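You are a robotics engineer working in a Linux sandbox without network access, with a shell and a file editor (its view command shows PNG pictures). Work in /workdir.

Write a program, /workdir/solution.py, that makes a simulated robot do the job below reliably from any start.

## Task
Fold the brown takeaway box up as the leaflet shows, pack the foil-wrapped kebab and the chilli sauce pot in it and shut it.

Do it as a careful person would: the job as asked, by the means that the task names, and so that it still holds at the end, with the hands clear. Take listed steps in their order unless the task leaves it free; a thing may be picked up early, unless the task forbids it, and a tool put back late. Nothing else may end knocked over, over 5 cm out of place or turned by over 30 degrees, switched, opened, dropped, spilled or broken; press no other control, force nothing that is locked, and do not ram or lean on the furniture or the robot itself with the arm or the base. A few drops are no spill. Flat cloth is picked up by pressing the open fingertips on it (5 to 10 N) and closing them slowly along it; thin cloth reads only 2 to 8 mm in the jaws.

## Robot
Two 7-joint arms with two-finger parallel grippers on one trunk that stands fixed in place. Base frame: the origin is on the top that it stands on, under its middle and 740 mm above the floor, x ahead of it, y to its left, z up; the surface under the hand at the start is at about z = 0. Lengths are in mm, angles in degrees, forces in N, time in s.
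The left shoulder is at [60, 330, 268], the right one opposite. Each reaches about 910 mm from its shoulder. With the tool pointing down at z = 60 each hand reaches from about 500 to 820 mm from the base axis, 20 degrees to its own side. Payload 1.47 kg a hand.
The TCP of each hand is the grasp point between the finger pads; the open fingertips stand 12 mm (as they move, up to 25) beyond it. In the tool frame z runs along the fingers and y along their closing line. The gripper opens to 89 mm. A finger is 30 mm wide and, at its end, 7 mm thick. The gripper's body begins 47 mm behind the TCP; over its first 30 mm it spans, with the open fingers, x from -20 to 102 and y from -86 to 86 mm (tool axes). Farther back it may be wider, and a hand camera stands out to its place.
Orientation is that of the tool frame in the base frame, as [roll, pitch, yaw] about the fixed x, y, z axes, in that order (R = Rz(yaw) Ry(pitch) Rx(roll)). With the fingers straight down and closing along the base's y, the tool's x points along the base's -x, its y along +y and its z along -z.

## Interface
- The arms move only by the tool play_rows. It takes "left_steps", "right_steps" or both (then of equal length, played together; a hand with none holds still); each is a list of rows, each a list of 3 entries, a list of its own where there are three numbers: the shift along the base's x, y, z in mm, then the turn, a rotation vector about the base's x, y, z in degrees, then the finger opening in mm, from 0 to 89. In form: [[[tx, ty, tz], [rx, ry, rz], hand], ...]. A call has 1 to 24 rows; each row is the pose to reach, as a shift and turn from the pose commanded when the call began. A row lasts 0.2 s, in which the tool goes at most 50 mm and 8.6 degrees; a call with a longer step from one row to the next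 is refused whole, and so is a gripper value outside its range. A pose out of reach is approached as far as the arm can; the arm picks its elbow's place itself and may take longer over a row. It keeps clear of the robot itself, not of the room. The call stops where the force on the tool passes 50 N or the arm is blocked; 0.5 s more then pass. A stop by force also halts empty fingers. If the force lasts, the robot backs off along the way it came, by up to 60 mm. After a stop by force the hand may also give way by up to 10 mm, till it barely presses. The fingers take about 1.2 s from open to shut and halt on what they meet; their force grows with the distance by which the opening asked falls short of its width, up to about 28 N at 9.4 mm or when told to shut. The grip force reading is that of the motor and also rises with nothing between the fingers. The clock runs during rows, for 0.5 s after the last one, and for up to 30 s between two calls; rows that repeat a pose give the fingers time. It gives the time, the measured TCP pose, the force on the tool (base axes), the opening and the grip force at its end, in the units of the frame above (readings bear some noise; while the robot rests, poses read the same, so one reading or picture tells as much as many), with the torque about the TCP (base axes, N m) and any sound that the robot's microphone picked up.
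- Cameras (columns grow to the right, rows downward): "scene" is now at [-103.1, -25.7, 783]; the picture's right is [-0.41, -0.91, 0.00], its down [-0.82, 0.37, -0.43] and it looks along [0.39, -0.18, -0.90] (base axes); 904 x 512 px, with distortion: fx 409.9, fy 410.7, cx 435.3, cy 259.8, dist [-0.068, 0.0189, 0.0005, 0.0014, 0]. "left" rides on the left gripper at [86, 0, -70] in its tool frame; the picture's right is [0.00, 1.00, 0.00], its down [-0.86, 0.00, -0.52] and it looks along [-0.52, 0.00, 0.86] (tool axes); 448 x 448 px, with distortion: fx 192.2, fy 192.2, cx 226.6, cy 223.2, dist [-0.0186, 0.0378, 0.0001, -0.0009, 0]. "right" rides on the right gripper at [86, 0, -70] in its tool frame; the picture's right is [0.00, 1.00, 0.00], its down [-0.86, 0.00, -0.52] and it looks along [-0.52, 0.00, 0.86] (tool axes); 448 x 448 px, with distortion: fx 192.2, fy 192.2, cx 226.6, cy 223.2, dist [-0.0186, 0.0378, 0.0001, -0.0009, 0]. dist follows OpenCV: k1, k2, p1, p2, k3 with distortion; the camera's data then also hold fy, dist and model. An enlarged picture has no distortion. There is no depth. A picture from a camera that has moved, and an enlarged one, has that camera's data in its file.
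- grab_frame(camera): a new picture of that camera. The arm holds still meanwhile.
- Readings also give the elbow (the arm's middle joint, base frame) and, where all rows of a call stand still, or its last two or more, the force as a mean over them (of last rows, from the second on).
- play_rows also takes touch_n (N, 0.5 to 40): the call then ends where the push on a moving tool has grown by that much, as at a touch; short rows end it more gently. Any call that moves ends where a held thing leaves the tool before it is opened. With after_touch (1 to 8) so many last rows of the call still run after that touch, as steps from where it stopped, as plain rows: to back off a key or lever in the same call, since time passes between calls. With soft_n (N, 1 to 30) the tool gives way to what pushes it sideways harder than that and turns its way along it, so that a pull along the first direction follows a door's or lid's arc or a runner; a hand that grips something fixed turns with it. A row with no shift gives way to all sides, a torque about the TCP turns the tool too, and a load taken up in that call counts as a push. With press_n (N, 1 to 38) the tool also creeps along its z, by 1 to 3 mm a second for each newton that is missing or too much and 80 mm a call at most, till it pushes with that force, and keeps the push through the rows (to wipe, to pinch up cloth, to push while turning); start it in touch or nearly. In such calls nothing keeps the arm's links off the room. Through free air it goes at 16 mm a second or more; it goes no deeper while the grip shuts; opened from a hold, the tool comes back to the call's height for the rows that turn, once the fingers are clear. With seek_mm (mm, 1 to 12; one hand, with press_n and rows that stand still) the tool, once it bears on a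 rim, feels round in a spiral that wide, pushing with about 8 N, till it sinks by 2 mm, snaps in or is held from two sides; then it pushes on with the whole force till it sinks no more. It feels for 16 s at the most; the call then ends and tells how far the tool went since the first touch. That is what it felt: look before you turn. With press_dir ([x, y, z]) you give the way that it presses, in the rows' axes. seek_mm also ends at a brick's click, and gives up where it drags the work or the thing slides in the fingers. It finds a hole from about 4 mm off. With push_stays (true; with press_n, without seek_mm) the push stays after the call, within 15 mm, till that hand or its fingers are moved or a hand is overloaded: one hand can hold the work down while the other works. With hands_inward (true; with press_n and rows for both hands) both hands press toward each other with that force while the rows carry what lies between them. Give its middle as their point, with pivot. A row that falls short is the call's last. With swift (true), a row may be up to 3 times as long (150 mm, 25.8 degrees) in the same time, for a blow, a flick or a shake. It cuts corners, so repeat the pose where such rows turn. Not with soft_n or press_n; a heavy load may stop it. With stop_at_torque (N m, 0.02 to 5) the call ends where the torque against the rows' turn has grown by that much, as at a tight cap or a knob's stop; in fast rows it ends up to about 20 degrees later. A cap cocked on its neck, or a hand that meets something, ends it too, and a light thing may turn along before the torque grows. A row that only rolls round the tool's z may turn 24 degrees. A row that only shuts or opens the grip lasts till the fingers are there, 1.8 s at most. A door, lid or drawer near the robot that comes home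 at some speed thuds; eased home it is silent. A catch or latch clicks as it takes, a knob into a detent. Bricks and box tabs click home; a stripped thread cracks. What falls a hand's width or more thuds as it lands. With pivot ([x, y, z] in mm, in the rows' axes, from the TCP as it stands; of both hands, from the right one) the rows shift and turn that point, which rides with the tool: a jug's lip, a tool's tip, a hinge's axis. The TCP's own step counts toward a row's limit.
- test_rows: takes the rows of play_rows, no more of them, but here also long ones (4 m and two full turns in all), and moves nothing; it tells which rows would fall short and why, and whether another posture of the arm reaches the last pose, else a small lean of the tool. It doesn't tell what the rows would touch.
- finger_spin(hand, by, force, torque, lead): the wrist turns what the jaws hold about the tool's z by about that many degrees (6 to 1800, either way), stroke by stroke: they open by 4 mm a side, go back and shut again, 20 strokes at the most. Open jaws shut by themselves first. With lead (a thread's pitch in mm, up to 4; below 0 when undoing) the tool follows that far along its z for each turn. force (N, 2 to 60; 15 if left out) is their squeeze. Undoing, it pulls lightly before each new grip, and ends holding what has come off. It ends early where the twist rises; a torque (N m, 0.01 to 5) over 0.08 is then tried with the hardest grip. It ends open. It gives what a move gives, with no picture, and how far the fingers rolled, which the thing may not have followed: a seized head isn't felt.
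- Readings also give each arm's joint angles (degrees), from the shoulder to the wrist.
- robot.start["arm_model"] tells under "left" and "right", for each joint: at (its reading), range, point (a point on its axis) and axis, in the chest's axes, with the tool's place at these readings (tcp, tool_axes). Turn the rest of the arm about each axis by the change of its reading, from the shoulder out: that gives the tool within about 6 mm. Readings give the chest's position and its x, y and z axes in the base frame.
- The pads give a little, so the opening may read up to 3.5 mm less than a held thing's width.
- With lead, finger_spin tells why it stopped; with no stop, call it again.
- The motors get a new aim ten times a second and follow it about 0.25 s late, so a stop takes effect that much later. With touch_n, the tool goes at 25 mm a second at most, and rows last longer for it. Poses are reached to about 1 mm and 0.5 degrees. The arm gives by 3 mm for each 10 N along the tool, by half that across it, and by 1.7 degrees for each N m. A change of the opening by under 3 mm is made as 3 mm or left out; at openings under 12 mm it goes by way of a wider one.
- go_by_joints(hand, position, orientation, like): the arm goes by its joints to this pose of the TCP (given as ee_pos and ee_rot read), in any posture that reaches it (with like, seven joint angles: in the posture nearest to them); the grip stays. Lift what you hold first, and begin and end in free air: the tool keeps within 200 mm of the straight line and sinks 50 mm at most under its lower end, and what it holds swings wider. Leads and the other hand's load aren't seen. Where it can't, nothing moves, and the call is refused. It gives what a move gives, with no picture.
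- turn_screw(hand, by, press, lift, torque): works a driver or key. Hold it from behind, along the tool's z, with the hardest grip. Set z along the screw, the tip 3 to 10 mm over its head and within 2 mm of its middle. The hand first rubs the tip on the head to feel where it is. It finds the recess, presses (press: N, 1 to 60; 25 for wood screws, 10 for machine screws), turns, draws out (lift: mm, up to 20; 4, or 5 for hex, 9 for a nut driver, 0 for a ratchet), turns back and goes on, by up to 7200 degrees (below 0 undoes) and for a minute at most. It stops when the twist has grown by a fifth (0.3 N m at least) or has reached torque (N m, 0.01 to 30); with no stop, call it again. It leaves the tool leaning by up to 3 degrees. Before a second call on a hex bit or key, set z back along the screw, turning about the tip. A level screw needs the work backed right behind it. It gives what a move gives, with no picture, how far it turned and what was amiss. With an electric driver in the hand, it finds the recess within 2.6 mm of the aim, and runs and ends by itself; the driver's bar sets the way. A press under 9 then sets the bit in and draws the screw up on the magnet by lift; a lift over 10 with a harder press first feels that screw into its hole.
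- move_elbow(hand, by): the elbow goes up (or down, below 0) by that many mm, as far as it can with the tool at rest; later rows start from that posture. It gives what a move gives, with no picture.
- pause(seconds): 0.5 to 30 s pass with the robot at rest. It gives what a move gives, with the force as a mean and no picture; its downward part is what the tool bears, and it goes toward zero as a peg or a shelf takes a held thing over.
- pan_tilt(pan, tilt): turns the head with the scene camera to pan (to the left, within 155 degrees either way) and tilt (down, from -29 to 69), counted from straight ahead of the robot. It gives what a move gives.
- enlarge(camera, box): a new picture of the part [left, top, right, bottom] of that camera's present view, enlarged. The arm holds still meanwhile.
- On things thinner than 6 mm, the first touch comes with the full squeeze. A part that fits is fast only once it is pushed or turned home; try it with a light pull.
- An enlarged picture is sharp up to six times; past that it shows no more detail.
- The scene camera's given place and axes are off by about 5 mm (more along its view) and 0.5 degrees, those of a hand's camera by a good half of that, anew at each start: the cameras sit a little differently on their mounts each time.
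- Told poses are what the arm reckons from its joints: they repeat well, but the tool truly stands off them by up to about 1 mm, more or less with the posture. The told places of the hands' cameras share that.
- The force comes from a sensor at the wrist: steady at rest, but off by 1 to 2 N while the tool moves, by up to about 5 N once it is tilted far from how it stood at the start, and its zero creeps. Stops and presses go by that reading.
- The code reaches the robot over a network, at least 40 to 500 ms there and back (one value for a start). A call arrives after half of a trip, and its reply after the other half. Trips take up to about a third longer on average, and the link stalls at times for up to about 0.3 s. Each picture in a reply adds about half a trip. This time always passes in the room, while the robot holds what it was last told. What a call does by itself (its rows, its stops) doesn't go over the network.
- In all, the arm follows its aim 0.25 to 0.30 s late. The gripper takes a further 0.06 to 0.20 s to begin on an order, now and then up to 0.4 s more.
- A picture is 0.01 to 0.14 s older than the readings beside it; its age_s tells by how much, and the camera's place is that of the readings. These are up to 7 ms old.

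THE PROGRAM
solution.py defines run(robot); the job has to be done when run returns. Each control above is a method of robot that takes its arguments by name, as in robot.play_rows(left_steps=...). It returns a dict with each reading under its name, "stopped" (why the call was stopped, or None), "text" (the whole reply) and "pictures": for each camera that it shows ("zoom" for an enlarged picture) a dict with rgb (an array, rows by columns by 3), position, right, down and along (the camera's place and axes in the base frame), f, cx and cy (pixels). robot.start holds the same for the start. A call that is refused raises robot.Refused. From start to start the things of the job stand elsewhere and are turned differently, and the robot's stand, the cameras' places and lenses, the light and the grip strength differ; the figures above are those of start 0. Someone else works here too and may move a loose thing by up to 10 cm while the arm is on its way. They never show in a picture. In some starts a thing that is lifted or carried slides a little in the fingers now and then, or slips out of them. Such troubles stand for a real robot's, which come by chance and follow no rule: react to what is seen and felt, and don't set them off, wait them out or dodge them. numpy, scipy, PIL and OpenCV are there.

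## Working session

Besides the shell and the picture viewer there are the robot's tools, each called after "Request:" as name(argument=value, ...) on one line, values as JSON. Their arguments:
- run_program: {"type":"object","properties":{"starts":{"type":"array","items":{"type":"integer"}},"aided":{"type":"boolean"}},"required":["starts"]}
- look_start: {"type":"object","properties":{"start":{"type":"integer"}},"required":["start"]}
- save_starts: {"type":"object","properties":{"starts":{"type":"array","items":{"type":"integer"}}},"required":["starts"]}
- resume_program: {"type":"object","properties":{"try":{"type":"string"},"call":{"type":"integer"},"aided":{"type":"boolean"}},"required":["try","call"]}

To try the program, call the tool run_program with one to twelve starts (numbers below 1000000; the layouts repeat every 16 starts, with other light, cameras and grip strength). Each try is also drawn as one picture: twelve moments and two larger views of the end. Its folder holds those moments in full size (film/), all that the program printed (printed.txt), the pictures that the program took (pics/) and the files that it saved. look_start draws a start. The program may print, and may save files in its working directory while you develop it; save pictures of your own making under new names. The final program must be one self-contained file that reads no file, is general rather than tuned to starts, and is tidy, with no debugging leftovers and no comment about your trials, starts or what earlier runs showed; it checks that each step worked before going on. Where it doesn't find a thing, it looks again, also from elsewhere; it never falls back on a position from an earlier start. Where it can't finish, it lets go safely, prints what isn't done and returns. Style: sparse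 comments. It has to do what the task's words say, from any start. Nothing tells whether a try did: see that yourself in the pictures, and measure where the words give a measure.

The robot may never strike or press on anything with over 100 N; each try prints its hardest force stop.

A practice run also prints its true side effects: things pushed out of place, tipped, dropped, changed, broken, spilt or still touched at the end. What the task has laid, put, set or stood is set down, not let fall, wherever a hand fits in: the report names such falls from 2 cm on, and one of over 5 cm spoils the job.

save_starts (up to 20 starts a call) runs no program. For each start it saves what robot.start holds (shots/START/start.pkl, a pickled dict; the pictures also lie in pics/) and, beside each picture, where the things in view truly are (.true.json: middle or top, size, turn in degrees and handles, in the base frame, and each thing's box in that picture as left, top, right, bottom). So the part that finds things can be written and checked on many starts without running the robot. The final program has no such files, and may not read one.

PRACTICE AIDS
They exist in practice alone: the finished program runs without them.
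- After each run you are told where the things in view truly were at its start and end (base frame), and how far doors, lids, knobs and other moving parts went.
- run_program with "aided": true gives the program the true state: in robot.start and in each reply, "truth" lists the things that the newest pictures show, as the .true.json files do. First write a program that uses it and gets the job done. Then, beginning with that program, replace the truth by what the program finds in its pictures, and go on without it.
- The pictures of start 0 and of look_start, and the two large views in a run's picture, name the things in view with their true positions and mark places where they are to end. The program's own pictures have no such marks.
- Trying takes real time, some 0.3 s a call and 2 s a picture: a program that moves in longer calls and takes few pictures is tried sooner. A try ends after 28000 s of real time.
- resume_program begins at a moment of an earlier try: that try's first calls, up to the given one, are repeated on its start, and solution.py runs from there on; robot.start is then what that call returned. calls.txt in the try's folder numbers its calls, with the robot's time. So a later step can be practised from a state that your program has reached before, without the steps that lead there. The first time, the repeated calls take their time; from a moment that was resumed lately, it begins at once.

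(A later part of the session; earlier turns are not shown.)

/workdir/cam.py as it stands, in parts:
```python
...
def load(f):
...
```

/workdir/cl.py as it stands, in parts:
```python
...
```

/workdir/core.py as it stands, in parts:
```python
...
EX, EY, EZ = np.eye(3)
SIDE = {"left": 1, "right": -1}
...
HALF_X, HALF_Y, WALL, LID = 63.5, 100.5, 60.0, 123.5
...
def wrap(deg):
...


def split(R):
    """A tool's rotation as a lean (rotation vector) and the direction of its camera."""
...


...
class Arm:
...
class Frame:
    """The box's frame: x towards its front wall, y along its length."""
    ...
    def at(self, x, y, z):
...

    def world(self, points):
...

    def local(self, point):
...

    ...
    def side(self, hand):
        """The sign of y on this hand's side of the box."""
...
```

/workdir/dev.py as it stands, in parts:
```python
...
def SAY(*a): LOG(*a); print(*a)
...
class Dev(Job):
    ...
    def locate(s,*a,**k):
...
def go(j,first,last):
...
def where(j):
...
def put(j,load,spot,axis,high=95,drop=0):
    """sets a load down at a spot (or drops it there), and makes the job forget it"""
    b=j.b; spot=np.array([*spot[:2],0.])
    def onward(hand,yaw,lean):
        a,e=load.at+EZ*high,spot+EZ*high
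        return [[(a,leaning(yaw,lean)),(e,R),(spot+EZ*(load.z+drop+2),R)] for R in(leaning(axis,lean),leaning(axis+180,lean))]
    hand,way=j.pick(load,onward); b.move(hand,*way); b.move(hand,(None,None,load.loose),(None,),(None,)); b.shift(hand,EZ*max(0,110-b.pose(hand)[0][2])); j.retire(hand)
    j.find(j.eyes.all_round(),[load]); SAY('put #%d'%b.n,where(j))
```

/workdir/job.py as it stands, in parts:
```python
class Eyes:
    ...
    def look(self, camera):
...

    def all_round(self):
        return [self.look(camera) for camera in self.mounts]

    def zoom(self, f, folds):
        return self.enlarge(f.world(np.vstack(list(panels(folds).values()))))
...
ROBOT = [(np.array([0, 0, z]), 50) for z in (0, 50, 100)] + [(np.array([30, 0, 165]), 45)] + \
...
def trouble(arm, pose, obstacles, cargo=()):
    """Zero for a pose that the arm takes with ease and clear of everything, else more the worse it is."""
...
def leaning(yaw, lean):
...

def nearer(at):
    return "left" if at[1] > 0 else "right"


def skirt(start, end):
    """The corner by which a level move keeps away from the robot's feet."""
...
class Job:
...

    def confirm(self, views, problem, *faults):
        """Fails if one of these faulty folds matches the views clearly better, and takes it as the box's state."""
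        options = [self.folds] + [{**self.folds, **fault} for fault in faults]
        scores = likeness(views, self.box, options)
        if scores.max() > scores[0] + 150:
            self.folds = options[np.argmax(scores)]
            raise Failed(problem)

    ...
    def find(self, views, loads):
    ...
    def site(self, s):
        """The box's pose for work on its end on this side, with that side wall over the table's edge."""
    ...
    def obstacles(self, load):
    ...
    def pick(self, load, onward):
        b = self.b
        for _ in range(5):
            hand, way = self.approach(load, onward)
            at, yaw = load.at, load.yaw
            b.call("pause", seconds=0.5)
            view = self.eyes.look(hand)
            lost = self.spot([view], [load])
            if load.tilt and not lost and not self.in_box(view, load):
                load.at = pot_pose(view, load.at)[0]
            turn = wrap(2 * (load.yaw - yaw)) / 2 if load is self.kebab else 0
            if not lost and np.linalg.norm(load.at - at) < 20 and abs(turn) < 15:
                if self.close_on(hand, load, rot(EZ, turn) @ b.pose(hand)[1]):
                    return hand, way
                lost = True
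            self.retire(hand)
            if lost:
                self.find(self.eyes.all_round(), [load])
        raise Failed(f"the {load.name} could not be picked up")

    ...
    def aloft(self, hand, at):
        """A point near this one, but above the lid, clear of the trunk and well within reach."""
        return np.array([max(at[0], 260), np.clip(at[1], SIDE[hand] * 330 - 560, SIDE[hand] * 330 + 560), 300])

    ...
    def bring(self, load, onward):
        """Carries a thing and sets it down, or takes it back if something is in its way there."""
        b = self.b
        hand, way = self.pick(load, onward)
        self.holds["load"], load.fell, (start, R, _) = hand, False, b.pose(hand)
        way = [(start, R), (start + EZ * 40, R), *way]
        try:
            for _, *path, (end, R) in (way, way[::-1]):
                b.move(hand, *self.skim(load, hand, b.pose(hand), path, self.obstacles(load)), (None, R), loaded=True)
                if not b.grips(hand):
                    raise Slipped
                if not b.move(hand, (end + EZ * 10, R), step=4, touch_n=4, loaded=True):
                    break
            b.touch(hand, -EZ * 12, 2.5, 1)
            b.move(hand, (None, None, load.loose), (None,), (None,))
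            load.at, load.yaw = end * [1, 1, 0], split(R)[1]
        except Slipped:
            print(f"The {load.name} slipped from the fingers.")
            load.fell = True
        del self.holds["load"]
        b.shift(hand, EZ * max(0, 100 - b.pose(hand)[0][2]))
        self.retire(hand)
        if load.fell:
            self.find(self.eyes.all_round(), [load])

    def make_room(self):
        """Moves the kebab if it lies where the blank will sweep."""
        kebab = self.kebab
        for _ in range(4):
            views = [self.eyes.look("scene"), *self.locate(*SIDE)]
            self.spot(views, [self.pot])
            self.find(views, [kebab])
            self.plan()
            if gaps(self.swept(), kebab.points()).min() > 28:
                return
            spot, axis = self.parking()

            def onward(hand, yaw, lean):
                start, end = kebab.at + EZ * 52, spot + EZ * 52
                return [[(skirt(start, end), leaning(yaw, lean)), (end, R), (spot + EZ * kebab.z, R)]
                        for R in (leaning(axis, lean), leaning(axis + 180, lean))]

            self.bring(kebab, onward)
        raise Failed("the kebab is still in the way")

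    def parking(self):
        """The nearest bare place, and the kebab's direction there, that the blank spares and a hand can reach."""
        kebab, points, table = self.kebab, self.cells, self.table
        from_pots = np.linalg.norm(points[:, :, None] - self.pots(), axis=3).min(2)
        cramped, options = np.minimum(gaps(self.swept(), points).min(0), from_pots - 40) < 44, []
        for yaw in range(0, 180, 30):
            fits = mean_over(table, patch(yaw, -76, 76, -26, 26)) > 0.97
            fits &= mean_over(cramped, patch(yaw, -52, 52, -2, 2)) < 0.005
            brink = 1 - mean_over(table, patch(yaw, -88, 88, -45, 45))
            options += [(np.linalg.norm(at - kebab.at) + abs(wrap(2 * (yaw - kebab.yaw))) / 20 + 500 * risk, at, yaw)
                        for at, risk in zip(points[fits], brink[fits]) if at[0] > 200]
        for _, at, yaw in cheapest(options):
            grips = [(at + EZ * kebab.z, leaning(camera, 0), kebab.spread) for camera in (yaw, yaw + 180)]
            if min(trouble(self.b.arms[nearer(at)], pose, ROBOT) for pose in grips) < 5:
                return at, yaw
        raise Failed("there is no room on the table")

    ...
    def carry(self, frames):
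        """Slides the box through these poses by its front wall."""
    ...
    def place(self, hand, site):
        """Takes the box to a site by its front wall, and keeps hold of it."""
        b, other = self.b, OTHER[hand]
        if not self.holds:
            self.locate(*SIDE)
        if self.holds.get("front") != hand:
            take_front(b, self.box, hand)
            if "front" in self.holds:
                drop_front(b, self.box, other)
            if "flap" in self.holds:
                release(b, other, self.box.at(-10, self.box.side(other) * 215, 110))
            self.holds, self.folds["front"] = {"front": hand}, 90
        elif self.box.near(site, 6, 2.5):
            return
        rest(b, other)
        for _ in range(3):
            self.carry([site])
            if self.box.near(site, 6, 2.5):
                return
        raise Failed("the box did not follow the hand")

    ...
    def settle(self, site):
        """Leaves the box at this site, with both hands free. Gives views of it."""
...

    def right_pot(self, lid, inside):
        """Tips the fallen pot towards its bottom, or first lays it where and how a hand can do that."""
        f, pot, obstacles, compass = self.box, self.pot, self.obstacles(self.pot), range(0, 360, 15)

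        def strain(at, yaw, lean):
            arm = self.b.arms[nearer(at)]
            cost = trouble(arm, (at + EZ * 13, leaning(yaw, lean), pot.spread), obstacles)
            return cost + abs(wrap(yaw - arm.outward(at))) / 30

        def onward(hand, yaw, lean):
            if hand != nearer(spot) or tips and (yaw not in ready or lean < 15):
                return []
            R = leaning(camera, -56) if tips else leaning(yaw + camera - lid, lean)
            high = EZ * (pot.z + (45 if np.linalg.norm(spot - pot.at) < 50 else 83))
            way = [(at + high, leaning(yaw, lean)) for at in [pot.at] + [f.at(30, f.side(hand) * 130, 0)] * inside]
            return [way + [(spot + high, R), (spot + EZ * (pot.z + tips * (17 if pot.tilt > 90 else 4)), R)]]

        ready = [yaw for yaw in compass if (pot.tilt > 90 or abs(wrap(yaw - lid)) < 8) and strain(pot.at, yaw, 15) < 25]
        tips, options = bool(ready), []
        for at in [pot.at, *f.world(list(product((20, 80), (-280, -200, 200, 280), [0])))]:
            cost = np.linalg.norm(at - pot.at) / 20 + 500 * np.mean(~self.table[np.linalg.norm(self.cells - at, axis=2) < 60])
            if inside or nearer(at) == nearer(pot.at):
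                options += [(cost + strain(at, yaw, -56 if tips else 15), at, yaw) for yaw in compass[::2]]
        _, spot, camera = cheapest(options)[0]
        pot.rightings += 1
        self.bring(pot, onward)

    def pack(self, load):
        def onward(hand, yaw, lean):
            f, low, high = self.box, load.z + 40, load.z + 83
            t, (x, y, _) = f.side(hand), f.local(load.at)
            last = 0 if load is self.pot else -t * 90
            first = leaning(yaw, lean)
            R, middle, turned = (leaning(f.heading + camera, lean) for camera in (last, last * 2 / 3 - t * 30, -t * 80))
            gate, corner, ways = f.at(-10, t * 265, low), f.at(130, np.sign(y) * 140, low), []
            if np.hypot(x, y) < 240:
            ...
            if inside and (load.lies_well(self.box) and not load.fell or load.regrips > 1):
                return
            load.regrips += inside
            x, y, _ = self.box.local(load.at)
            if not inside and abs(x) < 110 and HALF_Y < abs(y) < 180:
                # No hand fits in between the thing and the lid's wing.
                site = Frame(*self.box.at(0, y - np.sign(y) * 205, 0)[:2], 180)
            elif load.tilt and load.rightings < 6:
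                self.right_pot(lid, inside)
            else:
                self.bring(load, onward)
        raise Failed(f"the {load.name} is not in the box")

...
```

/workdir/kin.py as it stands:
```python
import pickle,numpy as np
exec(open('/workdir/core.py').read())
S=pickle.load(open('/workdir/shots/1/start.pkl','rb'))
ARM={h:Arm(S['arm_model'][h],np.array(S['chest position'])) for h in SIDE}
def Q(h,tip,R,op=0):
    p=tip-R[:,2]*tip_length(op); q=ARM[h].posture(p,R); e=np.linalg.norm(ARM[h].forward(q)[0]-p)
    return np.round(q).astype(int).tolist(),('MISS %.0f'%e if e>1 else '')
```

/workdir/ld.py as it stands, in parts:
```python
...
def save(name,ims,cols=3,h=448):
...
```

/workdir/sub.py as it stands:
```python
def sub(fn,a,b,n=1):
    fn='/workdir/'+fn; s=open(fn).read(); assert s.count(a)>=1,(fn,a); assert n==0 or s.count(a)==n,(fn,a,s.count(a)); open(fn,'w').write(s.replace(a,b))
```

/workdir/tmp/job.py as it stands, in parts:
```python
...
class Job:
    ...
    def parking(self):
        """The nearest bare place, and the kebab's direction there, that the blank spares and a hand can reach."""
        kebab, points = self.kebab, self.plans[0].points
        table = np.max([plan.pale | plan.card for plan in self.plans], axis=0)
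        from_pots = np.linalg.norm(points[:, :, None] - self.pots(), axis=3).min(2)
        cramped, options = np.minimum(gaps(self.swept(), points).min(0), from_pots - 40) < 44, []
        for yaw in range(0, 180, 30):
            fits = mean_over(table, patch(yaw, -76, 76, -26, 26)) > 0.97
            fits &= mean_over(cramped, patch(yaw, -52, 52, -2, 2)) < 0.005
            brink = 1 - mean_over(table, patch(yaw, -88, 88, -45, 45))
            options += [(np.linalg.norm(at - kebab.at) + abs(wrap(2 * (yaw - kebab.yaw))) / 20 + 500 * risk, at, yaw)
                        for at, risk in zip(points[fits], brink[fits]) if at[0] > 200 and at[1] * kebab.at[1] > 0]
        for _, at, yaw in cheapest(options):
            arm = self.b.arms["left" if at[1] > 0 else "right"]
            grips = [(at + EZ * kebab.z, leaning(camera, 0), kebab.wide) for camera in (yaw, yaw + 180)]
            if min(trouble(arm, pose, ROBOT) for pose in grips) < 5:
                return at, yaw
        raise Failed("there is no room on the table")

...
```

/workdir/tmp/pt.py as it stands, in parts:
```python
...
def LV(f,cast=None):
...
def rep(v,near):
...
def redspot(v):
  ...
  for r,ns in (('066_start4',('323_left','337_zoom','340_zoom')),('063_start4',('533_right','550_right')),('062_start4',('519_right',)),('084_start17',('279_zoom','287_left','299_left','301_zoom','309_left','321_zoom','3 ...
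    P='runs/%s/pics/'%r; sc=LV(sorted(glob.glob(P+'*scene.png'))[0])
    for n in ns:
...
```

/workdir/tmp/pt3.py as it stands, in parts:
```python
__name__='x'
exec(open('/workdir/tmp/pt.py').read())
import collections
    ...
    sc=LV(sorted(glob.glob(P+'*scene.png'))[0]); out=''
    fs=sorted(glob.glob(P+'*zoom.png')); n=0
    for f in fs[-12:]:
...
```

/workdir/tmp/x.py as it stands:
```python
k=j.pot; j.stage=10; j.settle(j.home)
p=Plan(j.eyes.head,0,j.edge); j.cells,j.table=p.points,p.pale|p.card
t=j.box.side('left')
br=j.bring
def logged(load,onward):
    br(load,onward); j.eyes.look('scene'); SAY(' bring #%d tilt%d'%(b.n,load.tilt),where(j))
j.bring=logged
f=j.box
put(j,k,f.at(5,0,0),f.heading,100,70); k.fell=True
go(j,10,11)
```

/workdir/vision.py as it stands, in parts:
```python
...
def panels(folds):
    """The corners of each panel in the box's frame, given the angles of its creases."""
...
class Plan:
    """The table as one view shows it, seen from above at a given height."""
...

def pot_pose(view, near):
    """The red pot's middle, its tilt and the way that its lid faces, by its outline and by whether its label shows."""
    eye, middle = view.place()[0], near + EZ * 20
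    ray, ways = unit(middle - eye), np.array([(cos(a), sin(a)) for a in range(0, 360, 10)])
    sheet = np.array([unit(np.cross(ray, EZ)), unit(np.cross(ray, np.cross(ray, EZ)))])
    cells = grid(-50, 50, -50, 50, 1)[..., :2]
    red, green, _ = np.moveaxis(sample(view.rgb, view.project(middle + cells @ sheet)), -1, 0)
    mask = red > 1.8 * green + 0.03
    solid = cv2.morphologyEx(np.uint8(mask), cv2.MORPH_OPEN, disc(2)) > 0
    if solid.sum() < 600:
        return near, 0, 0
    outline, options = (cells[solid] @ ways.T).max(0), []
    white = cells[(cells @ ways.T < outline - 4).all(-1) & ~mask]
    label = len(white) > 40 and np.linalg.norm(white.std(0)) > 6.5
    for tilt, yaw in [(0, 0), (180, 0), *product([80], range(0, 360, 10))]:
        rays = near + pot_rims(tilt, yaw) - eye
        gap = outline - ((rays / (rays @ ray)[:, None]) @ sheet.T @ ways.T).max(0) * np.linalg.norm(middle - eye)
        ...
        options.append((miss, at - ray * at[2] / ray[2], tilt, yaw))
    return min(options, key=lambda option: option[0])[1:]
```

```bash
cd /workdir && ./cl.py 085_start17 262-264 rq 3 | cut -c1-200; grep -m3 -A0 "^26[24] " runs/085_start17/log.txt | cut -c1-60; cat > tmp/y.py <<'E'
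exec(open('/workdir/ld.py').read())
st=pickle.load(open('/workdir/shots/1008/start.pkl','rb'))
f=Frame(300,0,180); folds={'front':90,'back':90,**{(n,t):90 for n in('side','inner','front ear','back ear') for t in(-1,1)}}
balls=list(ROBOT)
for corners in panels(folds).values():
    balls += [(at, 3) for a, b in zip(corners, np.roll(corners, 1, 0)) for at in f.world(np.linspace(a, b, int(np.linalg.norm(b - a) / 15) + 1)) if at[2] > 20]
print(' '*16,*['%4d'%y for y in range(0,360,30)])
for h in SIDE:
  arm=Arm(st['arm_model'][h],np.array(st['chest position']))
  for z in (9,100):
    for lean in (15,25):
        print('%5s %3d %3d   '%(h,z,lean),*['%4.0f'%trouble(arm,(f.at(-36,0,z),leaning(y,lean),62),balls) for y in range(0,360,30)])
E
OMP_NUM_THREADS=1 python3 tmp/y.py; python3 - <<'E'
import json
for r,n in(('085','266_right'),('084','349_left'),('084','309_left')):
    import glob
    fs=glob.glob('/workdir/runs/%s_start17/pics/*_%s.json'%(r,n.split('_')[1]))
    for f in sorted(fs):
        d=json.load(open(f)); 
        if d['position'][2]<230: print(f[-28:],[round(x) for x in d['position']],[round(x,2) for x in d['along']])
E
```

```text
262 swing r [-35,1,300] f[0.4,0.2,-0.2] w62.0 q[23,-17,31,119,-6,70,-110] 
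263 line_up r [-35,1,300] f[0.4,0.2,-0.2] w62.0 q[23,-17,31,119,-6,70,-110] 
264 approach back=88 lid=-8 tuckflap=69 r [-34,1,101] f[0.6,-0.1,2.9] w62.0 q[21,-2,35,140,-22,38,-92] 
262 swing<line_up t584 box 300.2 2.8 -180.0 | back=90 front=
--
264 approach<pick t586 box 301.2 2.0 -180.0 | back=88 front=
                    0   30   60   90  120  150  180  210  240  270  300  330
 left   9  15     106  116  123   91   88   57   61   52   60   84  123  116
 left   9  25      59   68  100   81  131   76   59   70   70   74  100   60
 left 100  15     106  108  108   73   40   21   13   21   40   73  108  108
 left 100  25      98  108  125   80   33   12    2    4   25   80  125  108
right   9  15     106  116  123   85   60   52   61   57   88   90  123  116
right   9  25      59   59  100   74   70   70   59   76  131   81  100   68
right 100  15     106  108  108   73   40   21   13   21   40   73  108  108
right 100  25      98  108  125   80   25    4    2   12   33   80  125  108
_start17/pics/312_right.json [232, 29, 165] [0.7, -0.18, -0.69]
_start17/pics/327_right.json [257, 2, 164] [0.72, -0.0, -0.69]
_start17/pics/336_right.json [492, 30, 165] [-0.7, -0.19, -0.69]
4_start17/pics/287_left.json [318, 443, 167] [-0.69, 0.18, -0.7]
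4_start17/pics/309_left.json [229, 29, 167] [0.72, -0.0, -0.69]
4_start17/pics/329_left.json [224, 2, 167] [0.72, -0.0, -0.69]
4_start17/pics/349_left.json [240, 2, 166] [0.72, -0.0, -0.69]
4_start17/pics/405_left.json [239, 4, 166] [0.72, -0.0, -0.69]
4_start17/pics/469_left.json [237, 3, 167] [0.72, 0.0, -0.69]
4_start17/pics/526_left.json [237, 4, 167] [0.72, -0.0, -0.69]
4_start17/pics/287_left.json [318, 443, 167] [-0.69, 0.18, -0.7]
4_start17/pics/309_left.json [229, 29, 167] [0.72, -0.0, -0.69]
4_start17/pics/329_left.json [224, 2, 167] [0.72, -0.0, -0.69]
4_start17/pics/349_left.json [240, 2, 166] [0.72, -0.0, -0.69]
4_start17/pics/405_left.json [239, 4, 166] [0.72, -0.0, -0.69]
4_start17/pics/469_left.json [237, 3, 167] [0.72, 0.0, -0.69]
4_start17/pics/526_left.json [237, 4, 167] [0.72, -0.0, -0.69]
```

```bash
cd /workdir && python3 - <<'E'
from sub import sub
sub('job.py','''        """A point near this one, but above the lid, clear of the trunk and well within reach."""
        return np.array([max(at[0], 260), np.clip''','''        """A point near this one, but high up between the lid and the trunk, and well within reach."""
        return np.array([260, np.clip''')
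sub('job.py',"""            if lost:
                self.find(self.eyes.all_round(), [load])
""","""            if lost:
                self.find(self.all_round(), [load])
""")
sub('job.py',"""        if load.fell:
            self.find(self.eyes.all_round(), [load])
""","""        if load.fell:
            self.find(self.all_round(), [load])
""")
sub('job.py',"self.find(self.eyes.all_round(), [load])","self.find(self.all_round(), [load])")
sub('job.py','''    def all_round(self):
        return [self.look(camera) for camera in self.mounts]

''','')
sub('job.py','''    def confirm(self, views''','''    def all_round(self):
        return [*self.locate(*SIDE), self.eyes.look("scene")]

    def confirm(self, views''')
sub('job.py','''            views = [self.eyes.look("scene"), *self.locate(*SIDE)]
''','''            views = self.all_round()
''')
sub('job.py',"""            cost = np.linalg.norm(at - pot.at) / 20 + 500 * np.mean(~self.table[np.linalg.norm(self.cells - at, axis=2) < 60])
""","""            bare = self.table[np.linalg.norm(self.cells - at, axis=2) < 60].mean()
            cost = np.linalg.norm(at - pot.at) / 20 + 500 * (1 - bare)
""")
sub('dev.py',"j.eyes.all_round()","j.all_round()")
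E
grep -n "all_round" job.py; ./mk.py run=069_start17 begin=10 exp=tmp/x.py at=234 watch=l stop=440; awk 'length>120{print FILENAME": "FNR}' job.py vision.py
```

```text
211:    def all_round(self):
343:                self.find(self.all_round(), [load])
404:            self.find(self.all_round(), [load])
410:            views = self.all_round()
648:                    self.find(self.all_round(), [load])
resume at call 234
```

Request:
resume_program(try="069_start17", call=234, aided=true)

```text
start 17: the program ran to its end; ended at 756 s after 157 calls; force stops 0; side effects: none; picture: runs/086_start17/film.png
truly, at the start (base frame, mm): brown takeaway box middle [207.0, 136.0, 1.0], turned 91.0 degrees; foil-wrapped kebab middle [280.0, -190.0, 15.0], turned 116.0 degrees; brown takeaway box inside top [203.0, 136.0, 2.0], turned 91.0 degrees; chilli sauce pot middle [213.0, 473.0, 14.0], turned -95.0 degrees; pickle pot middle [85.0, 490.0, 14.0], turned 90.0 degrees; brown takeaway box left front ear middle [302.0, 12.0, 1.0], turned to -0.0 degrees (shut 90.0, open 0.0); brown takeaway box front wall middle [300.0, 139.0, 1.0], turned to 0.0 degrees (shut 90.0, open 0.0); garlic sauce pot middle [285.0, 490.0, 14.0], turned 90.0 degrees; brown takeaway box left outer wall middle [210.0, 6.0, 1.0], turned to 0.0 degrees (shut 90.0, open 0.0); brown takeaway box left wall top middle [211.0, -27.0, 1.0], turned to 0.0 degrees (shut 90.0, open 0.0); brown takeaway box left inner wall middle [212.0, -59.0, 1.0], turned to 0.0 degrees (shut 90.0, open 0.0)
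truly, at the end (base frame, mm): brown takeaway box middle [301.0, 4.0, 1.0], turned -90.0 degrees; foil-wrapped kebab middle [292.0, 5.0, 17.0], turned -93.0 degrees; brown takeaway box inside top [305.0, 4.0, 2.0], turned -90.0 degrees; chilli sauce pot middle [335.0, 4.0, 16.0], turned -135.0 degrees; brown takeaway box left lid wing middle [362.0, 119.0, 126.0], turned to 1.4 degrees (shut 90.0, open 0.0); brown takeaway box right lid wing middle [363.0, -111.0, 126.0], turned to 0.1 degrees (shut 90.0, open 0.0); garlic sauce pot middle [285.0, 490.0, 14.0], turned 90.0 degrees; brown takeaway box tuck flap middle [361.0, 4.0, 213.0], turned to 1.0 degrees (shut 90.0, open 0.0); brown takeaway box left wall top middle [300.0, 103.0, 61.0], turned to 88.7 degrees (shut 90.0, open 0.0); brown takeaway box right wall top middle [301.0, -95.0, 61.0], turned to 87.7 degrees (shut 90.0, open 0.0); brown takeaway box left outer wall middle [300.0, 105.0, 31.0], turned to 89.6 degrees (shut 90.0, open 0.0); brown takeaway box left inner wall middle [300.0, 100.0, 32.0], turned to 90.6 degrees (shut 90.0, open 0.0); brown takeaway box right outer wall middle [301.0, -97.0, 31.0], turned to 89.6 degrees (shut 90.0, open 0.0); brown takeaway box right inner wall middle [301.0, -92.0, 32.0], turned to 91.6 degrees (shut 90.0, open 0.0); brown takeaway box left front ear middle [265.0, 102.0, 30.0], turned to 89.6 degrees (shut 90.0, open 0.0); brown takeaway box lid middle [363.0, 4.0, 123.0], turned to -0.2 degrees (shut 90.0, open 0.0)
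truly, parts that move: brown takeaway box left front ear turns from 90 (shut) to 0 (open) degrees: -0 at the start, -0 to 89.6 on the way, 89.6 at the end; brown takeaway box front wall turns from 90 (shut) to 0 (open) degrees: 0 at the start, 0 to 90.3 on the way, 89.8 at the end; brown takeaway box left outer wall turns from 90 (shut) to 0 (open) degrees: 0 at the start, 0 to 89.6 on the way, 89.6 at the end; brown takeaway box left wall top turns from 90 (shut) to 0 (open) degrees: 0 at the start, 0 to 88.7 on the way, 88.7 at the end; brown takeaway box left inner wall turns from 90 (shut) to 0 (open) degrees: 0 at the start, 0 to 90.6 on the way, 90.6 at the end; brown takeaway box left lid wing turns from 90 (shut) to 0 (open) degrees: 1.3 at the start, 1.2 to 1.5 on the way, 1.4 at the end; brown takeaway box right lid wing turns from 90 (shut) to 0 (open) degrees: 0.1 at the start, 0.1 to 0.1 on the way, 0.1 at the end; brown takeaway box tuck flap turns from 90 (shut) to 0 (open) degrees: 0.7 at the start, 0.7 to 1.5 on the way, 1 at the end
g, up to 40 N | hardest press of base, trunk or arm so far: 39 N
   [321] the left upper arm leant on something, up to 45 N | hardest press of base, trunk or arm so far: 44 N
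   [322] hardest press of base, trunk or arm so far: 44 N
   [323] hardest press of base, trunk or arm so far: 44 N
   [330] hardest press of base, trunk or arm so far: 44 N
   [331] hardest press of base, trunk or arm so far: 44 N
   [332] hardest press of base, trunk or arm so far: 44 N
   [333] hardest press of base, trunk or arm so far: 44 N
   [334] hardest press of base, trunk or arm so far: 44 N
!! 10 #334 the fingers missed the front wall @ pinch back=91 front=90? Lbackear=90? Lfrontear=90? Linner=91 Louter=90 Lwalltop=89 Rbackear=90 Rfrontear=90? Rinner=92 Router=90 Rwalltop=88
   [335] hardest press of base, trunk or arm so far: 44 N
   [336] hardest press of base, trunk or arm so far: 44 N
   [337] hardest press of base, trunk or arm so far: 44 N
 #348 loc lr -91.1 51.7 -55.9 > -1.1 -0.5 -0.2 [0.0, 0.45, 0.32, 0.94, 0.95]
   [352] hardest press of base, trunk or arm so far: 44 N
   [353] hardest press of base, trunk or arm so far: 44 N
   [354] hardest press of base, trunk or arm so far: 44 N
   [355] hardest press of base, trunk or arm so far: 44 N
   [356] hardest press of base, trunk or arm so far: 44 N
   [357] hardest press of base, trunk or arm so far: 44 N
   [360] hardest press of base, trunk or arm so far: 44 N
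   [361] hardest press of base, trunk or arm so far: 44 N
   [362] hardest press of base, trunk or arm so far: 44 N
   [371] hardest press of base, trunk or arm so far: 44 N
   [372] hardest press of base, trunk or arm so far: 44 N
   [374] hardest press of base, trunk or arm so far: 44 N
   [375] hardest press of base, trunk or arm so far: 44 N
   [377] hardest press of base, trunk or arm so far: 44 N
   [378] hardest press of base, trunk or arm so far: 44 N
   [379] hardest press of base, trunk or arm so far: 44 N
   [380] hardest press of base, trunk or arm so far: 44 N
   [381] hardest press of base, trunk or arm so far: 44 N
   [382] hardest press of base, trunk or arm so far: 44 N
   [383] hardest press of base, trunk or arm so far: 44 N
   [384] hardest press of base, trunk or arm so far: 44 N
   [385] hardest press of base, trunk or arm so far: 44 N
   [386] hardest press of base, trunk or arm so far: 44 N
 bring #387 tilt0 box 301 4 -180 f[9, -1, 17] y87 t0 c[-34, 0, 16] y45 t0
== 10 #390 t755 box 301 4 -180 f[9, -1, 17] y87 t0 c[-34, 0, 16] y45 t0
```

```bash
cd /workdir && grep -v "hardest press of base, trunk or arm so far: 44 N$" runs/086_start17/printed.txt | cut -c1-150 | head -20; ./cl.py 086_start17 260-334 lbq 70 | grep -v "^[0-9]* \(line_up\|enlarge\|grip\)" | sed 's/ f\[[^]]*\] w/ w/' | cut -c1-130 | sed -n '18,52p'; grep -n "^def rest" -A16 steps.py
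```

```text
put #256 box 300 3 -180 f[17, -4, 17] y90 t0 c[-45, 0, 24] y-101 t80
 bring #277 tilt80 box 301 3 -180 f[18, -4, 17] y90 t0 c[13, -208, 21] y-67 t80
 bring #303 tilt80 box 227 -35 -147 f[17, -4, 17] y90 t0 c[-195, -180, 14] y57 t0
 #310 loc lr -81.7 7.9 -33.0 > 0.2 -0.6 -0.0 [0.21, 1.02, 0.99]
   [319] the left upper arm leant on something, up to 36 N | stopped in row 7 (left hand): the arm was blocked (upper arm on something outside)
!! 10 #319 the arm stopped in row 7 (left hand): the arm was blocked (upper arm on something outside); the commanded pose is now the measured one @ pl
   [320] the left upper arm leant on something, up to 40 N | hardest press of base, trunk or arm so far: 39 N
!! 10 #334 the fingers missed the front wall @ pinch back=91 front=90? Lbackear=90? Lfrontear=90? Linner=91 Louter=90 Lwalltop=89 Rbackear=90 Rfrontea
 #348 loc lr -91.1 51.7 -55.9 > -1.1 -0.5 -0.2 [0.0, 0.45, 0.32, 0.94, 0.95]
 bring #387 tilt0 box 301 4 -180 f[9, -1, 17] y87 t0 c[-34, 0, 16] y45 t0
== 10 #390 t755 box 301 4 -180 f[9, -1, 17] y87 t0 c[-34, 0, 16] y45 t0
293 close_on 300.8 2.5 -179.9 l [8,-211,9] w63.6 q[-51,-22,74,161,53,46,21] 
294 close_on 300.8 2.5 -179.9 l [8,-212,12] w46.0 q[-50,-23,73,161,53,47,21] 
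295 bring 300.8 2.5 -179.9 l [15,-208,54] w46.0 q[-36,-27,64,155,31,58,-15] 
296 bring 246.7 -33.3 -157.5 l [-128,-210,54] w46.0 q[-12,-30,56,163,18,46,-68] 
297 bring 227.3 -35.4 -147.0 l [-184,-173,54] w46.0 q[-5,8,-5,148,43,72,-162] 
298 bring 227.3 -35.4 -147.0 l [-182,-174,23] w46.0 q[-5,15,-4,148,45,68,-166] 
299 touch 227.3 -35.4 -147.0 l [-182,-173,18] w46.0 q[-5,16,-4,148,45,68,-167] 
300 bring 227.3 -35.4 -147.0 l [-181,-173,17] w60.0 q[-5,16,-4,148,46,68,-167] 
301 bring 227.3 -35.4 -147.0 l [-182,-174,100] w60.0 q[-6,-1,-5,149,40,78,-156] 
302 swing 227.1 -35.2 -147.0 l [-319,-246,300] w60.0 q[-3,-35,0,133,0,82,-3] 
315 swing 227.3 -35.4 -147.0 l [15,-191,130] w50.0 q[39,-62,37,167,34,72,170] 
316 take_front 227.2 -35.4 -147.0 l [69,-71,36] w50.0 q[-5,-34,88,149,52,46,163] 
317 take_front 227.2 -35.4 -147.0 l [64,-71,38] w20.0 q[-5,-34,87,150,52,46,163] 
318 pinch 226.8 -35.6 -147.0 l [64,-71,35] w2.0 q[-5,-34,87,150,52,46,163] 
319 carry 233.8 23.4 -116.8 l [63,-71,36] w2.0 q[-10,-78,84,148,79,83,176] 
320 withdraw 233.8 23.2 -116.7 l [65,-72,36] w40.0 q[-10,-79,84,148,80,85,176] 
321 withdraw 233.8 23.1 -116.9 l [62,-70,106] w40.0 q[-12,-82,71,144,70,95,175] 
322 withdraw 233.8 23.2 -116.7 l [9,34,280] w40.0 q[-36,-62,57,118,50,103,166] 
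323 swing 233.8 23.1 -116.5 l [-345,-31,300] w40.0 q[-3,-35,0,132,0,83,-3] 
331 swing 190.0 -32.7 -86.4 back=91 l [-137,-125,129] w50.0 q[64,-51,28,166,24,64,-136] 
332 take_front 232.0 -80.7 -60.8 lid=4 l [-110,-44,36] w50.0 q[45,-5,32,154,5,30,-134] 
333 take_front 232.0 -80.9 -60.9 l [-114,-40,39] w20.0 q[45,-6,32,155,6,31,-135] 
334 pinch 232.0 -80.9 -60.9 l [-113,-40,36] w0.0 q[45,-6,32,155,6,30,-135] 
3:def rest(b, hand, out=0):
4-    tip = np.array([360 + out, SIDE[hand] * 345, 300])
5-    if np.linalg.norm(b.pose(hand)[0] - tip) > 20:
6-        b.swing(hand, tip, down(0), twist=0)
7-
8-
9-def pinch(b, hand, what):
10-    b.move(hand, (None, None, min(20, b.opening[hand])), (None, None, 0), *[(None,)] * 4, step=5)
11-    if not b.grips(hand) or b.width(hand) > 5:
12-        raise Failed(f"the fingers missed the {what}")
13-
14-
15-def hold(b, hand, point, newtons, **options):
16-    b.move(hand, (point + EZ * 10,))
17-    if not b.touch(hand, -EZ * 20, 3, 2):
18-        raise Failed("there was nothing to hold down")
19-    b.press(hand, newtons, stays=True, **options)
```

```bash
cd /workdir && python3 - <<'E'
from sub import sub
s=open('job.py').read(); i=s.index('    def right_pot'); k=s.index('    def pack(self')
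s=s[:i]+'''    def right_pot(self, lid):
        """Lays the fallen pot ready at a free place beside the box or, once it is so, tips it towards its bottom."""
        f, pot = self.box, self.pot
        yards = {hand: f.at(20, f.side(hand) * 280, 0) for hand in SIDE}
        tipped = {hand: leaning(-s * 100, -56) for hand, s in SIDE.items()}

        def risk(hand):
            bare = self.table[np.linalg.norm(self.cells - yards[hand], axis=2) < 70].mean()
            pose = yards[hand] + EZ * 13, tipped[hand], pot.spread
            return 500 * (1 - bare) + trouble(self.b.arms[hand], pose, self.obstacles(pot))

        def onward(hand, yaw, lean):
            offset, R = wrap(yaw - lid) * on_side, tipped[hand]
            if hand != tipper or lean < 15 or there and abs(abs(offset) - (0 if ready else 90)) > 8:
                return []
            if ready:
                return [[(pot.at + EZ * 54, R), (pot.at + EZ * (13 if on_side else 26), R)]]
            t, high = f.side(hand), EZ * (54 if there else 92)
            way, R = [(pot.at + high, leaning(yaw, lean))], leaning(aim + np.clip(offset, -65, 65), lean)
            if t * f.local(pot.at)[1] < HALF_Y:
                way += [(f.at(x, t * y, 0) + high, leaning(f.heading - t * turn, lean))
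                        for x, y, turn in ((30, 130, 30), (5, 200, 80))]
            return [way + [(spot + high, way[-1][1]), (spot + high, R), (spot + EZ * pot.z, R)]]

        tipper = min(SIDE, key=risk)
        spot, aim, on_side = yards[tipper], -SIDE[tipper] * 35, pot.tilt < 90
        there = np.linalg.norm(pot.at - spot) < 40
        ready = there and abs(wrap(lid - aim)) * on_side < 70
        pot.rightings += 1
        self.bring(pot, onward)

'''+s[k:]
open('job.py','w').write(s)
sub('job.py','self.right_pot(lid, inside)','self.right_pot(lid)')
sub('job.py','''def nearer(at):
    return "left" if at[1] > 0 else "right"


''','')
sub('job.py',"""            grips = [(at + EZ * kebab.z, leaning(camera, 0), kebab.spread) for camera in (yaw, yaw + 180)]
            if min(trouble(self.b.arms[nearer(at)], pose, ROBOT) for pose in grips) < 5:""","""            arm = self.b.arms["left" if at[1] > 0 else "right"]
            grips = [(at + EZ * kebab.z, leaning(camera, 0), kebab.spread) for camera in (yaw, yaw + 180)]
            if min(trouble(arm, pose, ROBOT) for pose in grips) < 5:""")
sub('job.py',"""            self.carry([site])
""","""            turn = wrap(site.heading - self.box.heading)
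            self.carry([Frame(*(self.box.origin + site.origin)[:2] / 2, site.heading - turn / 2), site])
""")
E
cat > tmp/x.py <<'E'
k=j.pot; j.stage=10; j.settle(j.home)
p=Plan(j.eyes.head,0,j.edge); j.cells,j.table=p.points,p.pale|p.card
t=j.box.side('left')
br=j.bring
def logged(load,onward):
    br(load,onward); j.eyes.look('scene'); SAY(' bring #%d tilt%d'%(b.n,load.tilt),where(j))
j.bring=logged
f=j.box
put(j,k,f.at(5,0,0),f.heading,100,70); k.fell=True
go(j,10,11)
SAY('--- invert')
k.rightings=k.regrips=0
k.tilt=180; j.right_pot(0); k.tilt=80; j.right_pot(-35); j.find(j.all_round(),[k]); k.tilt=180; j.right_pot(0)
E
sed -i 's/^k.tilt=180; j.right_pot(0); k.tilt=80.*/k.tilt=180; j.right_pot(0); j.right_pot(0); j.find(j.all_round(),[k]); k.tilt=80; j.right_pot(-100); k.fell=True; k.rightings=0; go(j,10,11)/' tmp/x.py
./mk.py run=069_start17 begin=10 exp=tmp/x.py at=234 watch=l stop=640; awk 'length>120{print FILENAME": "FNR}' job.py vision.py; grep -n "hardest" dev.py | cut -c1-200
```

```text
resume at call 234
```

Request:
resume_program(try="069_start17", call=234, aided=true)

```text
start 17: the program ran to its end; ended at 1011 s after 319 calls; force stops 0; side effects: none; picture: runs/087_start17/film.png
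truly, at the start (base frame, mm): brown takeaway box middle [207.0, 136.0, 1.0], turned 91.0 degrees; foil-wrapped kebab middle [280.0, -190.0, 15.0], turned 116.0 degrees; brown takeaway box inside top [203.0, 136.0, 2.0], turned 91.0 degrees; chilli sauce pot middle [213.0, 473.0, 14.0], turned -95.0 degrees; pickle pot middle [85.0, 490.0, 14.0], turned 90.0 degrees; brown takeaway box left front ear middle [302.0, 12.0, 1.0], turned to -0.0 degrees (shut 90.0, open 0.0); brown takeaway box front wall middle [300.0, 139.0, 1.0], turned to 0.0 degrees (shut 90.0, open 0.0); garlic sauce pot middle [285.0, 490.0, 14.0], turned 90.0 degrees; brown takeaway box left outer wall middle [210.0, 6.0, 1.0], turned to 0.0 degrees (shut 90.0, open 0.0); brown takeaway box left wall top middle [211.0, -27.0, 1.0], turned to 0.0 degrees (shut 90.0, open 0.0); brown takeaway box left inner wall middle [212.0, -59.0, 1.0], turned to 0.0 degrees (shut 90.0, open 0.0)
truly, at the end (base frame, mm): brown takeaway box middle [300.0, 3.0, 1.0], turned -90.0 degrees; foil-wrapped kebab middle [283.0, 7.0, 17.0], turned -90.0 degrees; brown takeaway box inside top [304.0, 3.0, 2.0], turned -90.0 degrees; chilli sauce pot middle [333.0, 2.0, 16.0], turned -109.0 degrees; brown takeaway box left lid wing middle [366.0, 118.0, 126.0], turned to 1.3 degrees (shut 90.0, open 0.0); brown takeaway box right lid wing middle [367.0, -112.0, 126.0], turned to 0.1 degrees (shut 90.0, open 0.0); garlic sauce pot middle [285.0, 490.0, 14.0], turned 90.0 degrees; brown takeaway box tuck flap middle [370.0, 3.0, 213.0], turned to 0.7 degrees (shut 90.0, open 0.0); brown takeaway box left wall top middle [300.0, 101.0, 61.0], turned to 88.7 degrees (shut 90.0, open 0.0); brown takeaway box right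 wall top middle [300.0, -96.0, 61.0], turned to 87.9 degrees (shut 90.0, open 0.0); brown takeaway box left outer wall middle [300.0, 104.0, 31.0], turned to 89.6 degrees (shut 90.0, open 0.0); brown takeaway box left inner wall middle [300.0, 99.0, 32.0], turned to 90.6 degrees (shut 90.0, open 0.0); brown takeaway box right outer wall middle [301.0, -98.0, 31.0], turned to 89.6 degrees (shut 90.0, open 0.0); brown takeaway box right inner wall middle [300.0, -94.0, 32.0], turned to 92.2 degrees (shut 90.0, open 0.0); brown takeaway box left front ear middle [265.0, 101.0, 30.0], turned to 89.6 degrees (shut 90.0, open 0.0); brown takeaway box lid middle [367.0, 3.0, 123.0], turned to -1.5 degrees (shut 90.0, open 0.0)
truly, parts that move: brown takeaway box left front ear turns from 90 (shut) to 0 (open) degrees: -0 at the start, -0 to 89.6 on the way, 89.6 at the end; brown takeaway box front wall turns from 90 (shut) to 0 (open) degrees: 0 at the start, 0 to 90 on the way, 90 at the end; brown takeaway box left outer wall turns from 90 (shut) to 0 (open) degrees: 0 at the start, 0 to 89.6 on the way, 89.6 at the end; brown takeaway box left wall top turns from 90 (shut) to 0 (open) degrees: 0 at the start, 0 to 88.7 on the way, 88.7 at the end; brown takeaway box left inner wall turns from 90 (shut) to 0 (open) degrees: 0 at the start, 0 to 90.6 on the way, 90.6 at the end; brown takeaway box left lid wing turns from 90 (shut) to 0 (open) degrees: 1.3 at the start, 1.3 to 1.3 on the way, 1.3 at the end; brown takeaway box right lid wing turns from 90 (shut) to 0 (open) degrees: 0.1 at the start, 0.1 to 0.1 on the way, 0.1 at the end; brown takeaway box tuck flap turns from 90 (shut) to 0 (open) degrees: 0.7 at the start, 0.7 to 0.7 on the way, 0.7 at the end
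put #256 box 300 3 -180 f[17, -4, 17] y90 t0 c[-40, 0, 24] y-102 t80
 bring #278 tilt80 box 300 3 -180 f[17, -4, 17] y90 t0 c[20, -279, 22] y116 t80
 bring #303 tilt180 box 300 3 -180 f[17, -4, 17] y90 t0 c[9, -289, 22] y94 t80
 bring #333 tilt80 box 300 3 -180 f[17, -4, 17] y90 t0 c[16, -285, 21] y-152 t80
 bring #358 tilt80 box 300 3 -180 f[17, -4, 17] y90 t0 c[17, -298, 14] y158 t0
 bring #384 tilt0 box 300 3 -180 f[17, -4, 17] y90 t0 c[-33, 1, 16] y22 t0
== 10 #387 t762 box 300 3 -180 f[17, -4, 17] y90 t0 c[-33, 1, 16] y22 t0
--- invert
 bring #404 tilt180 box 300 3 -180 f[17, -4, 17] y90 t0 c[17, -279, 14] y167 t0
 bring #421 tilt180 box 300 3 -180 f[17, -4, 17] y90 t0 c[18, -296, 22] y133 t80
 bring #442 tilt80 box 300 3 -180 f[17, -4, 17] y90 t0 c[15, -310, 23] y-113 t153
 bring #468 tilt180 box 300 3 -180 f[17, -4, 17] y90 t0 c[20, -328, 22] y177 t80
 bring #497 tilt80 box 300 3 -180 f[17, -4, 17] y90 t0 c[38, -275, 22] y-144 t80
 bring #522 tilt80 box 300 3 -180 f[17, -4, 17] y90 t0 c[37, -289, 14] y-139 t0
 bring #549 tilt0 box 300 3 -180 f[17, -4, 17] y90 t0 c[-33, 1, 16] y71 t0
== 10 #552 t1010 box 300 3 -180 f[17, -4, 17] y90 t0 c[-33, 1, 16] y71 t0
```

```bash
cd /workdir; cat > tmp/pt4.py <<'E'
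__name__='x'
exec(open('/workdir/tmp/pt.py').read())
import inspect
src=open('/workdir/vision.py').read(); src=src[src.index('def pot_pose'):].replace("    return min(options","    print('white',len(white),np.round(np.linalg.norm(white.std(0)),1) if len(white) else 0,'up %.1f inv %.1f side %.1f'%(options[0][0],options[1][0],min(o[0] for o in options[2:])),end=' ')\n    return min(options"); exec(src)
P='runs/087_start17/pics/'; sc=LV(sorted(glob.glob(P+'*scene.png'))[0]); ims=[]
for f in sorted(glob.glob(P+'*zoom.png')):
    d=json.load(open(f[:-4]+'.json'))
    if d['f']<2000: continue
    v=LV(f,sc.cast); at=redspot(v); print(f[-12:-9],int(d['f']),v.rgb.shape[:2],end=' '); print(rep(v,at)); ims.append(v.rgb*230)
save('pp',ims,6,200)
E
OMP_NUM_THREADS=1 python3 tmp/pt4.py
```

```text
306 2457 (513, 904) white 53 4.1 up 2.9 inv 3.7 side 2.1 t80 y0 [-5 -1]
333 2430 (513, 904) white 87 6.3 up 3.2 inv 1.0 side 2.1 t180 y0 [6 3]
358 2427 (513, 904) white 76 8.5 up 2.1 inv 3.0 side 1.0 t80 y180 [-2 -1]
389 2427 (513, 904) white 0 0 up 5.1 inv 4.4 side 2.6 t80 y300 [-2  0]
414 2427 (513, 904) white 94 8.3 up 0.6 inv 3.8 side 2.6 t0 y0 [-4 -2]
499 2424 (513, 904) white 0 0 up 3.5 inv 1.2 side 1.6 t180 y0 [7 5]
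525 2421 (513, 904) white 70 7.8 up 2.0 inv 3.2 side 1.0 t80 y260 [-1  0]
554 2430 (513, 904) white 0 0 up 5.1 inv 4.5 side 2.9 t80 y300 [-2 -1]
579 2427 (513, 904) white 88 7.8 up 0.5 inv 3.6 side 2.5 t0 y0 [-3 -2]
```

View /workdir/tmp/pp.png

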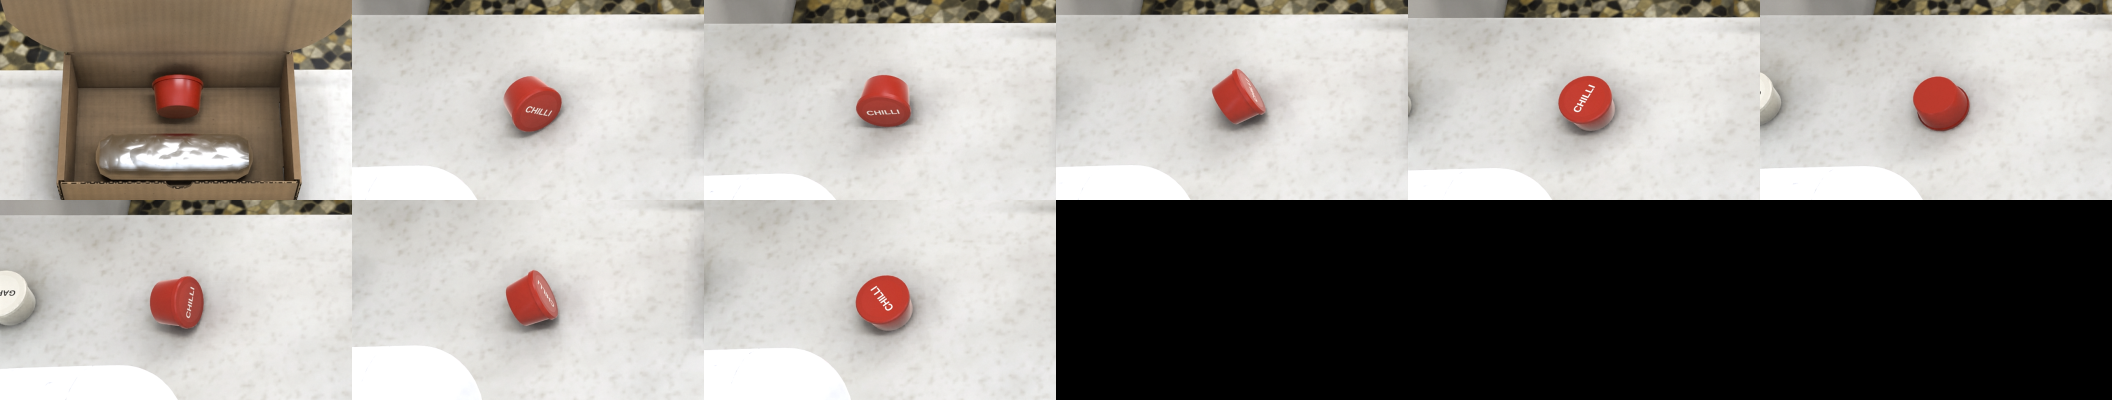

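```bash
cd /workdir && sed -i 's/np.linalg.norm(white.std(0)) > 6.5/np.linalg.norm(white.std(0)) > 5.3/' vision.py && python3 - <<'E'
import glob,pickle
for f in sorted(glob.glob('runs/0[67]*/states.pkl')):
    n=int(f.split('start')[1].split('/')[0])
    if n%16 in (0,8,9,12,13,15):
        s=pickle.load(open(f,'rb')); print(f[5:-11],n%16,{k:v[0] for k,v in s.items() if k in(9,10)})
E
```

```text
062_start13 13 {}
062_start8 8 {9: 214, 10: 246}
067_start24 8 {9: 205, 10: 234}
067_start28 12 {9: 191, 10: 220}
067_start29 13 {9: 209, 10: 238}
068_start25 9 {9: 191, 10: 250}
068_start31 15 {9: 206, 10: 235}
069_start16 0 {}
071_start32 0 {9: 186, 10: 245}
071_start40 8 {9: 205, 10: 234}
071_start44 12 {9: 191, 10: 220}
071_start45 13 {9: 218, 10: 247}
071_start48 0 {9: 186, 10: 245}
073_start56 8 {}
```

```bash
cd /workdir && cat > tmp/x.py <<'E'
k=j.pot; j.stage=10; j.settle(j.home)
vs=[j.eyes.head,*j.locate(*SIDE)]; ps=[Plan(v,0,j.edge) for v in vs]; j.cells,j.table=ps[0].points,np.max([p.pale|p.card for p in ps],axis=0)
t=j.box.side('left')
br=j.bring
def logged(load,onward):
    br(load,onward); j.eyes.look('scene'); SAY(' bring #%d tilt%d'%(b.n,load.tilt),where(j))
j.bring=logged
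f=j.box; SAY(where(j))
put(j,k,f.at(25,t*110,0),f.heading+60,100,66); k.fell=True
go(j,10,11)
E
./mk.py run=071_start44 begin=10 exp=tmp/x.py at=220 watch=l stop=520
```

```text
resume at call 220
```

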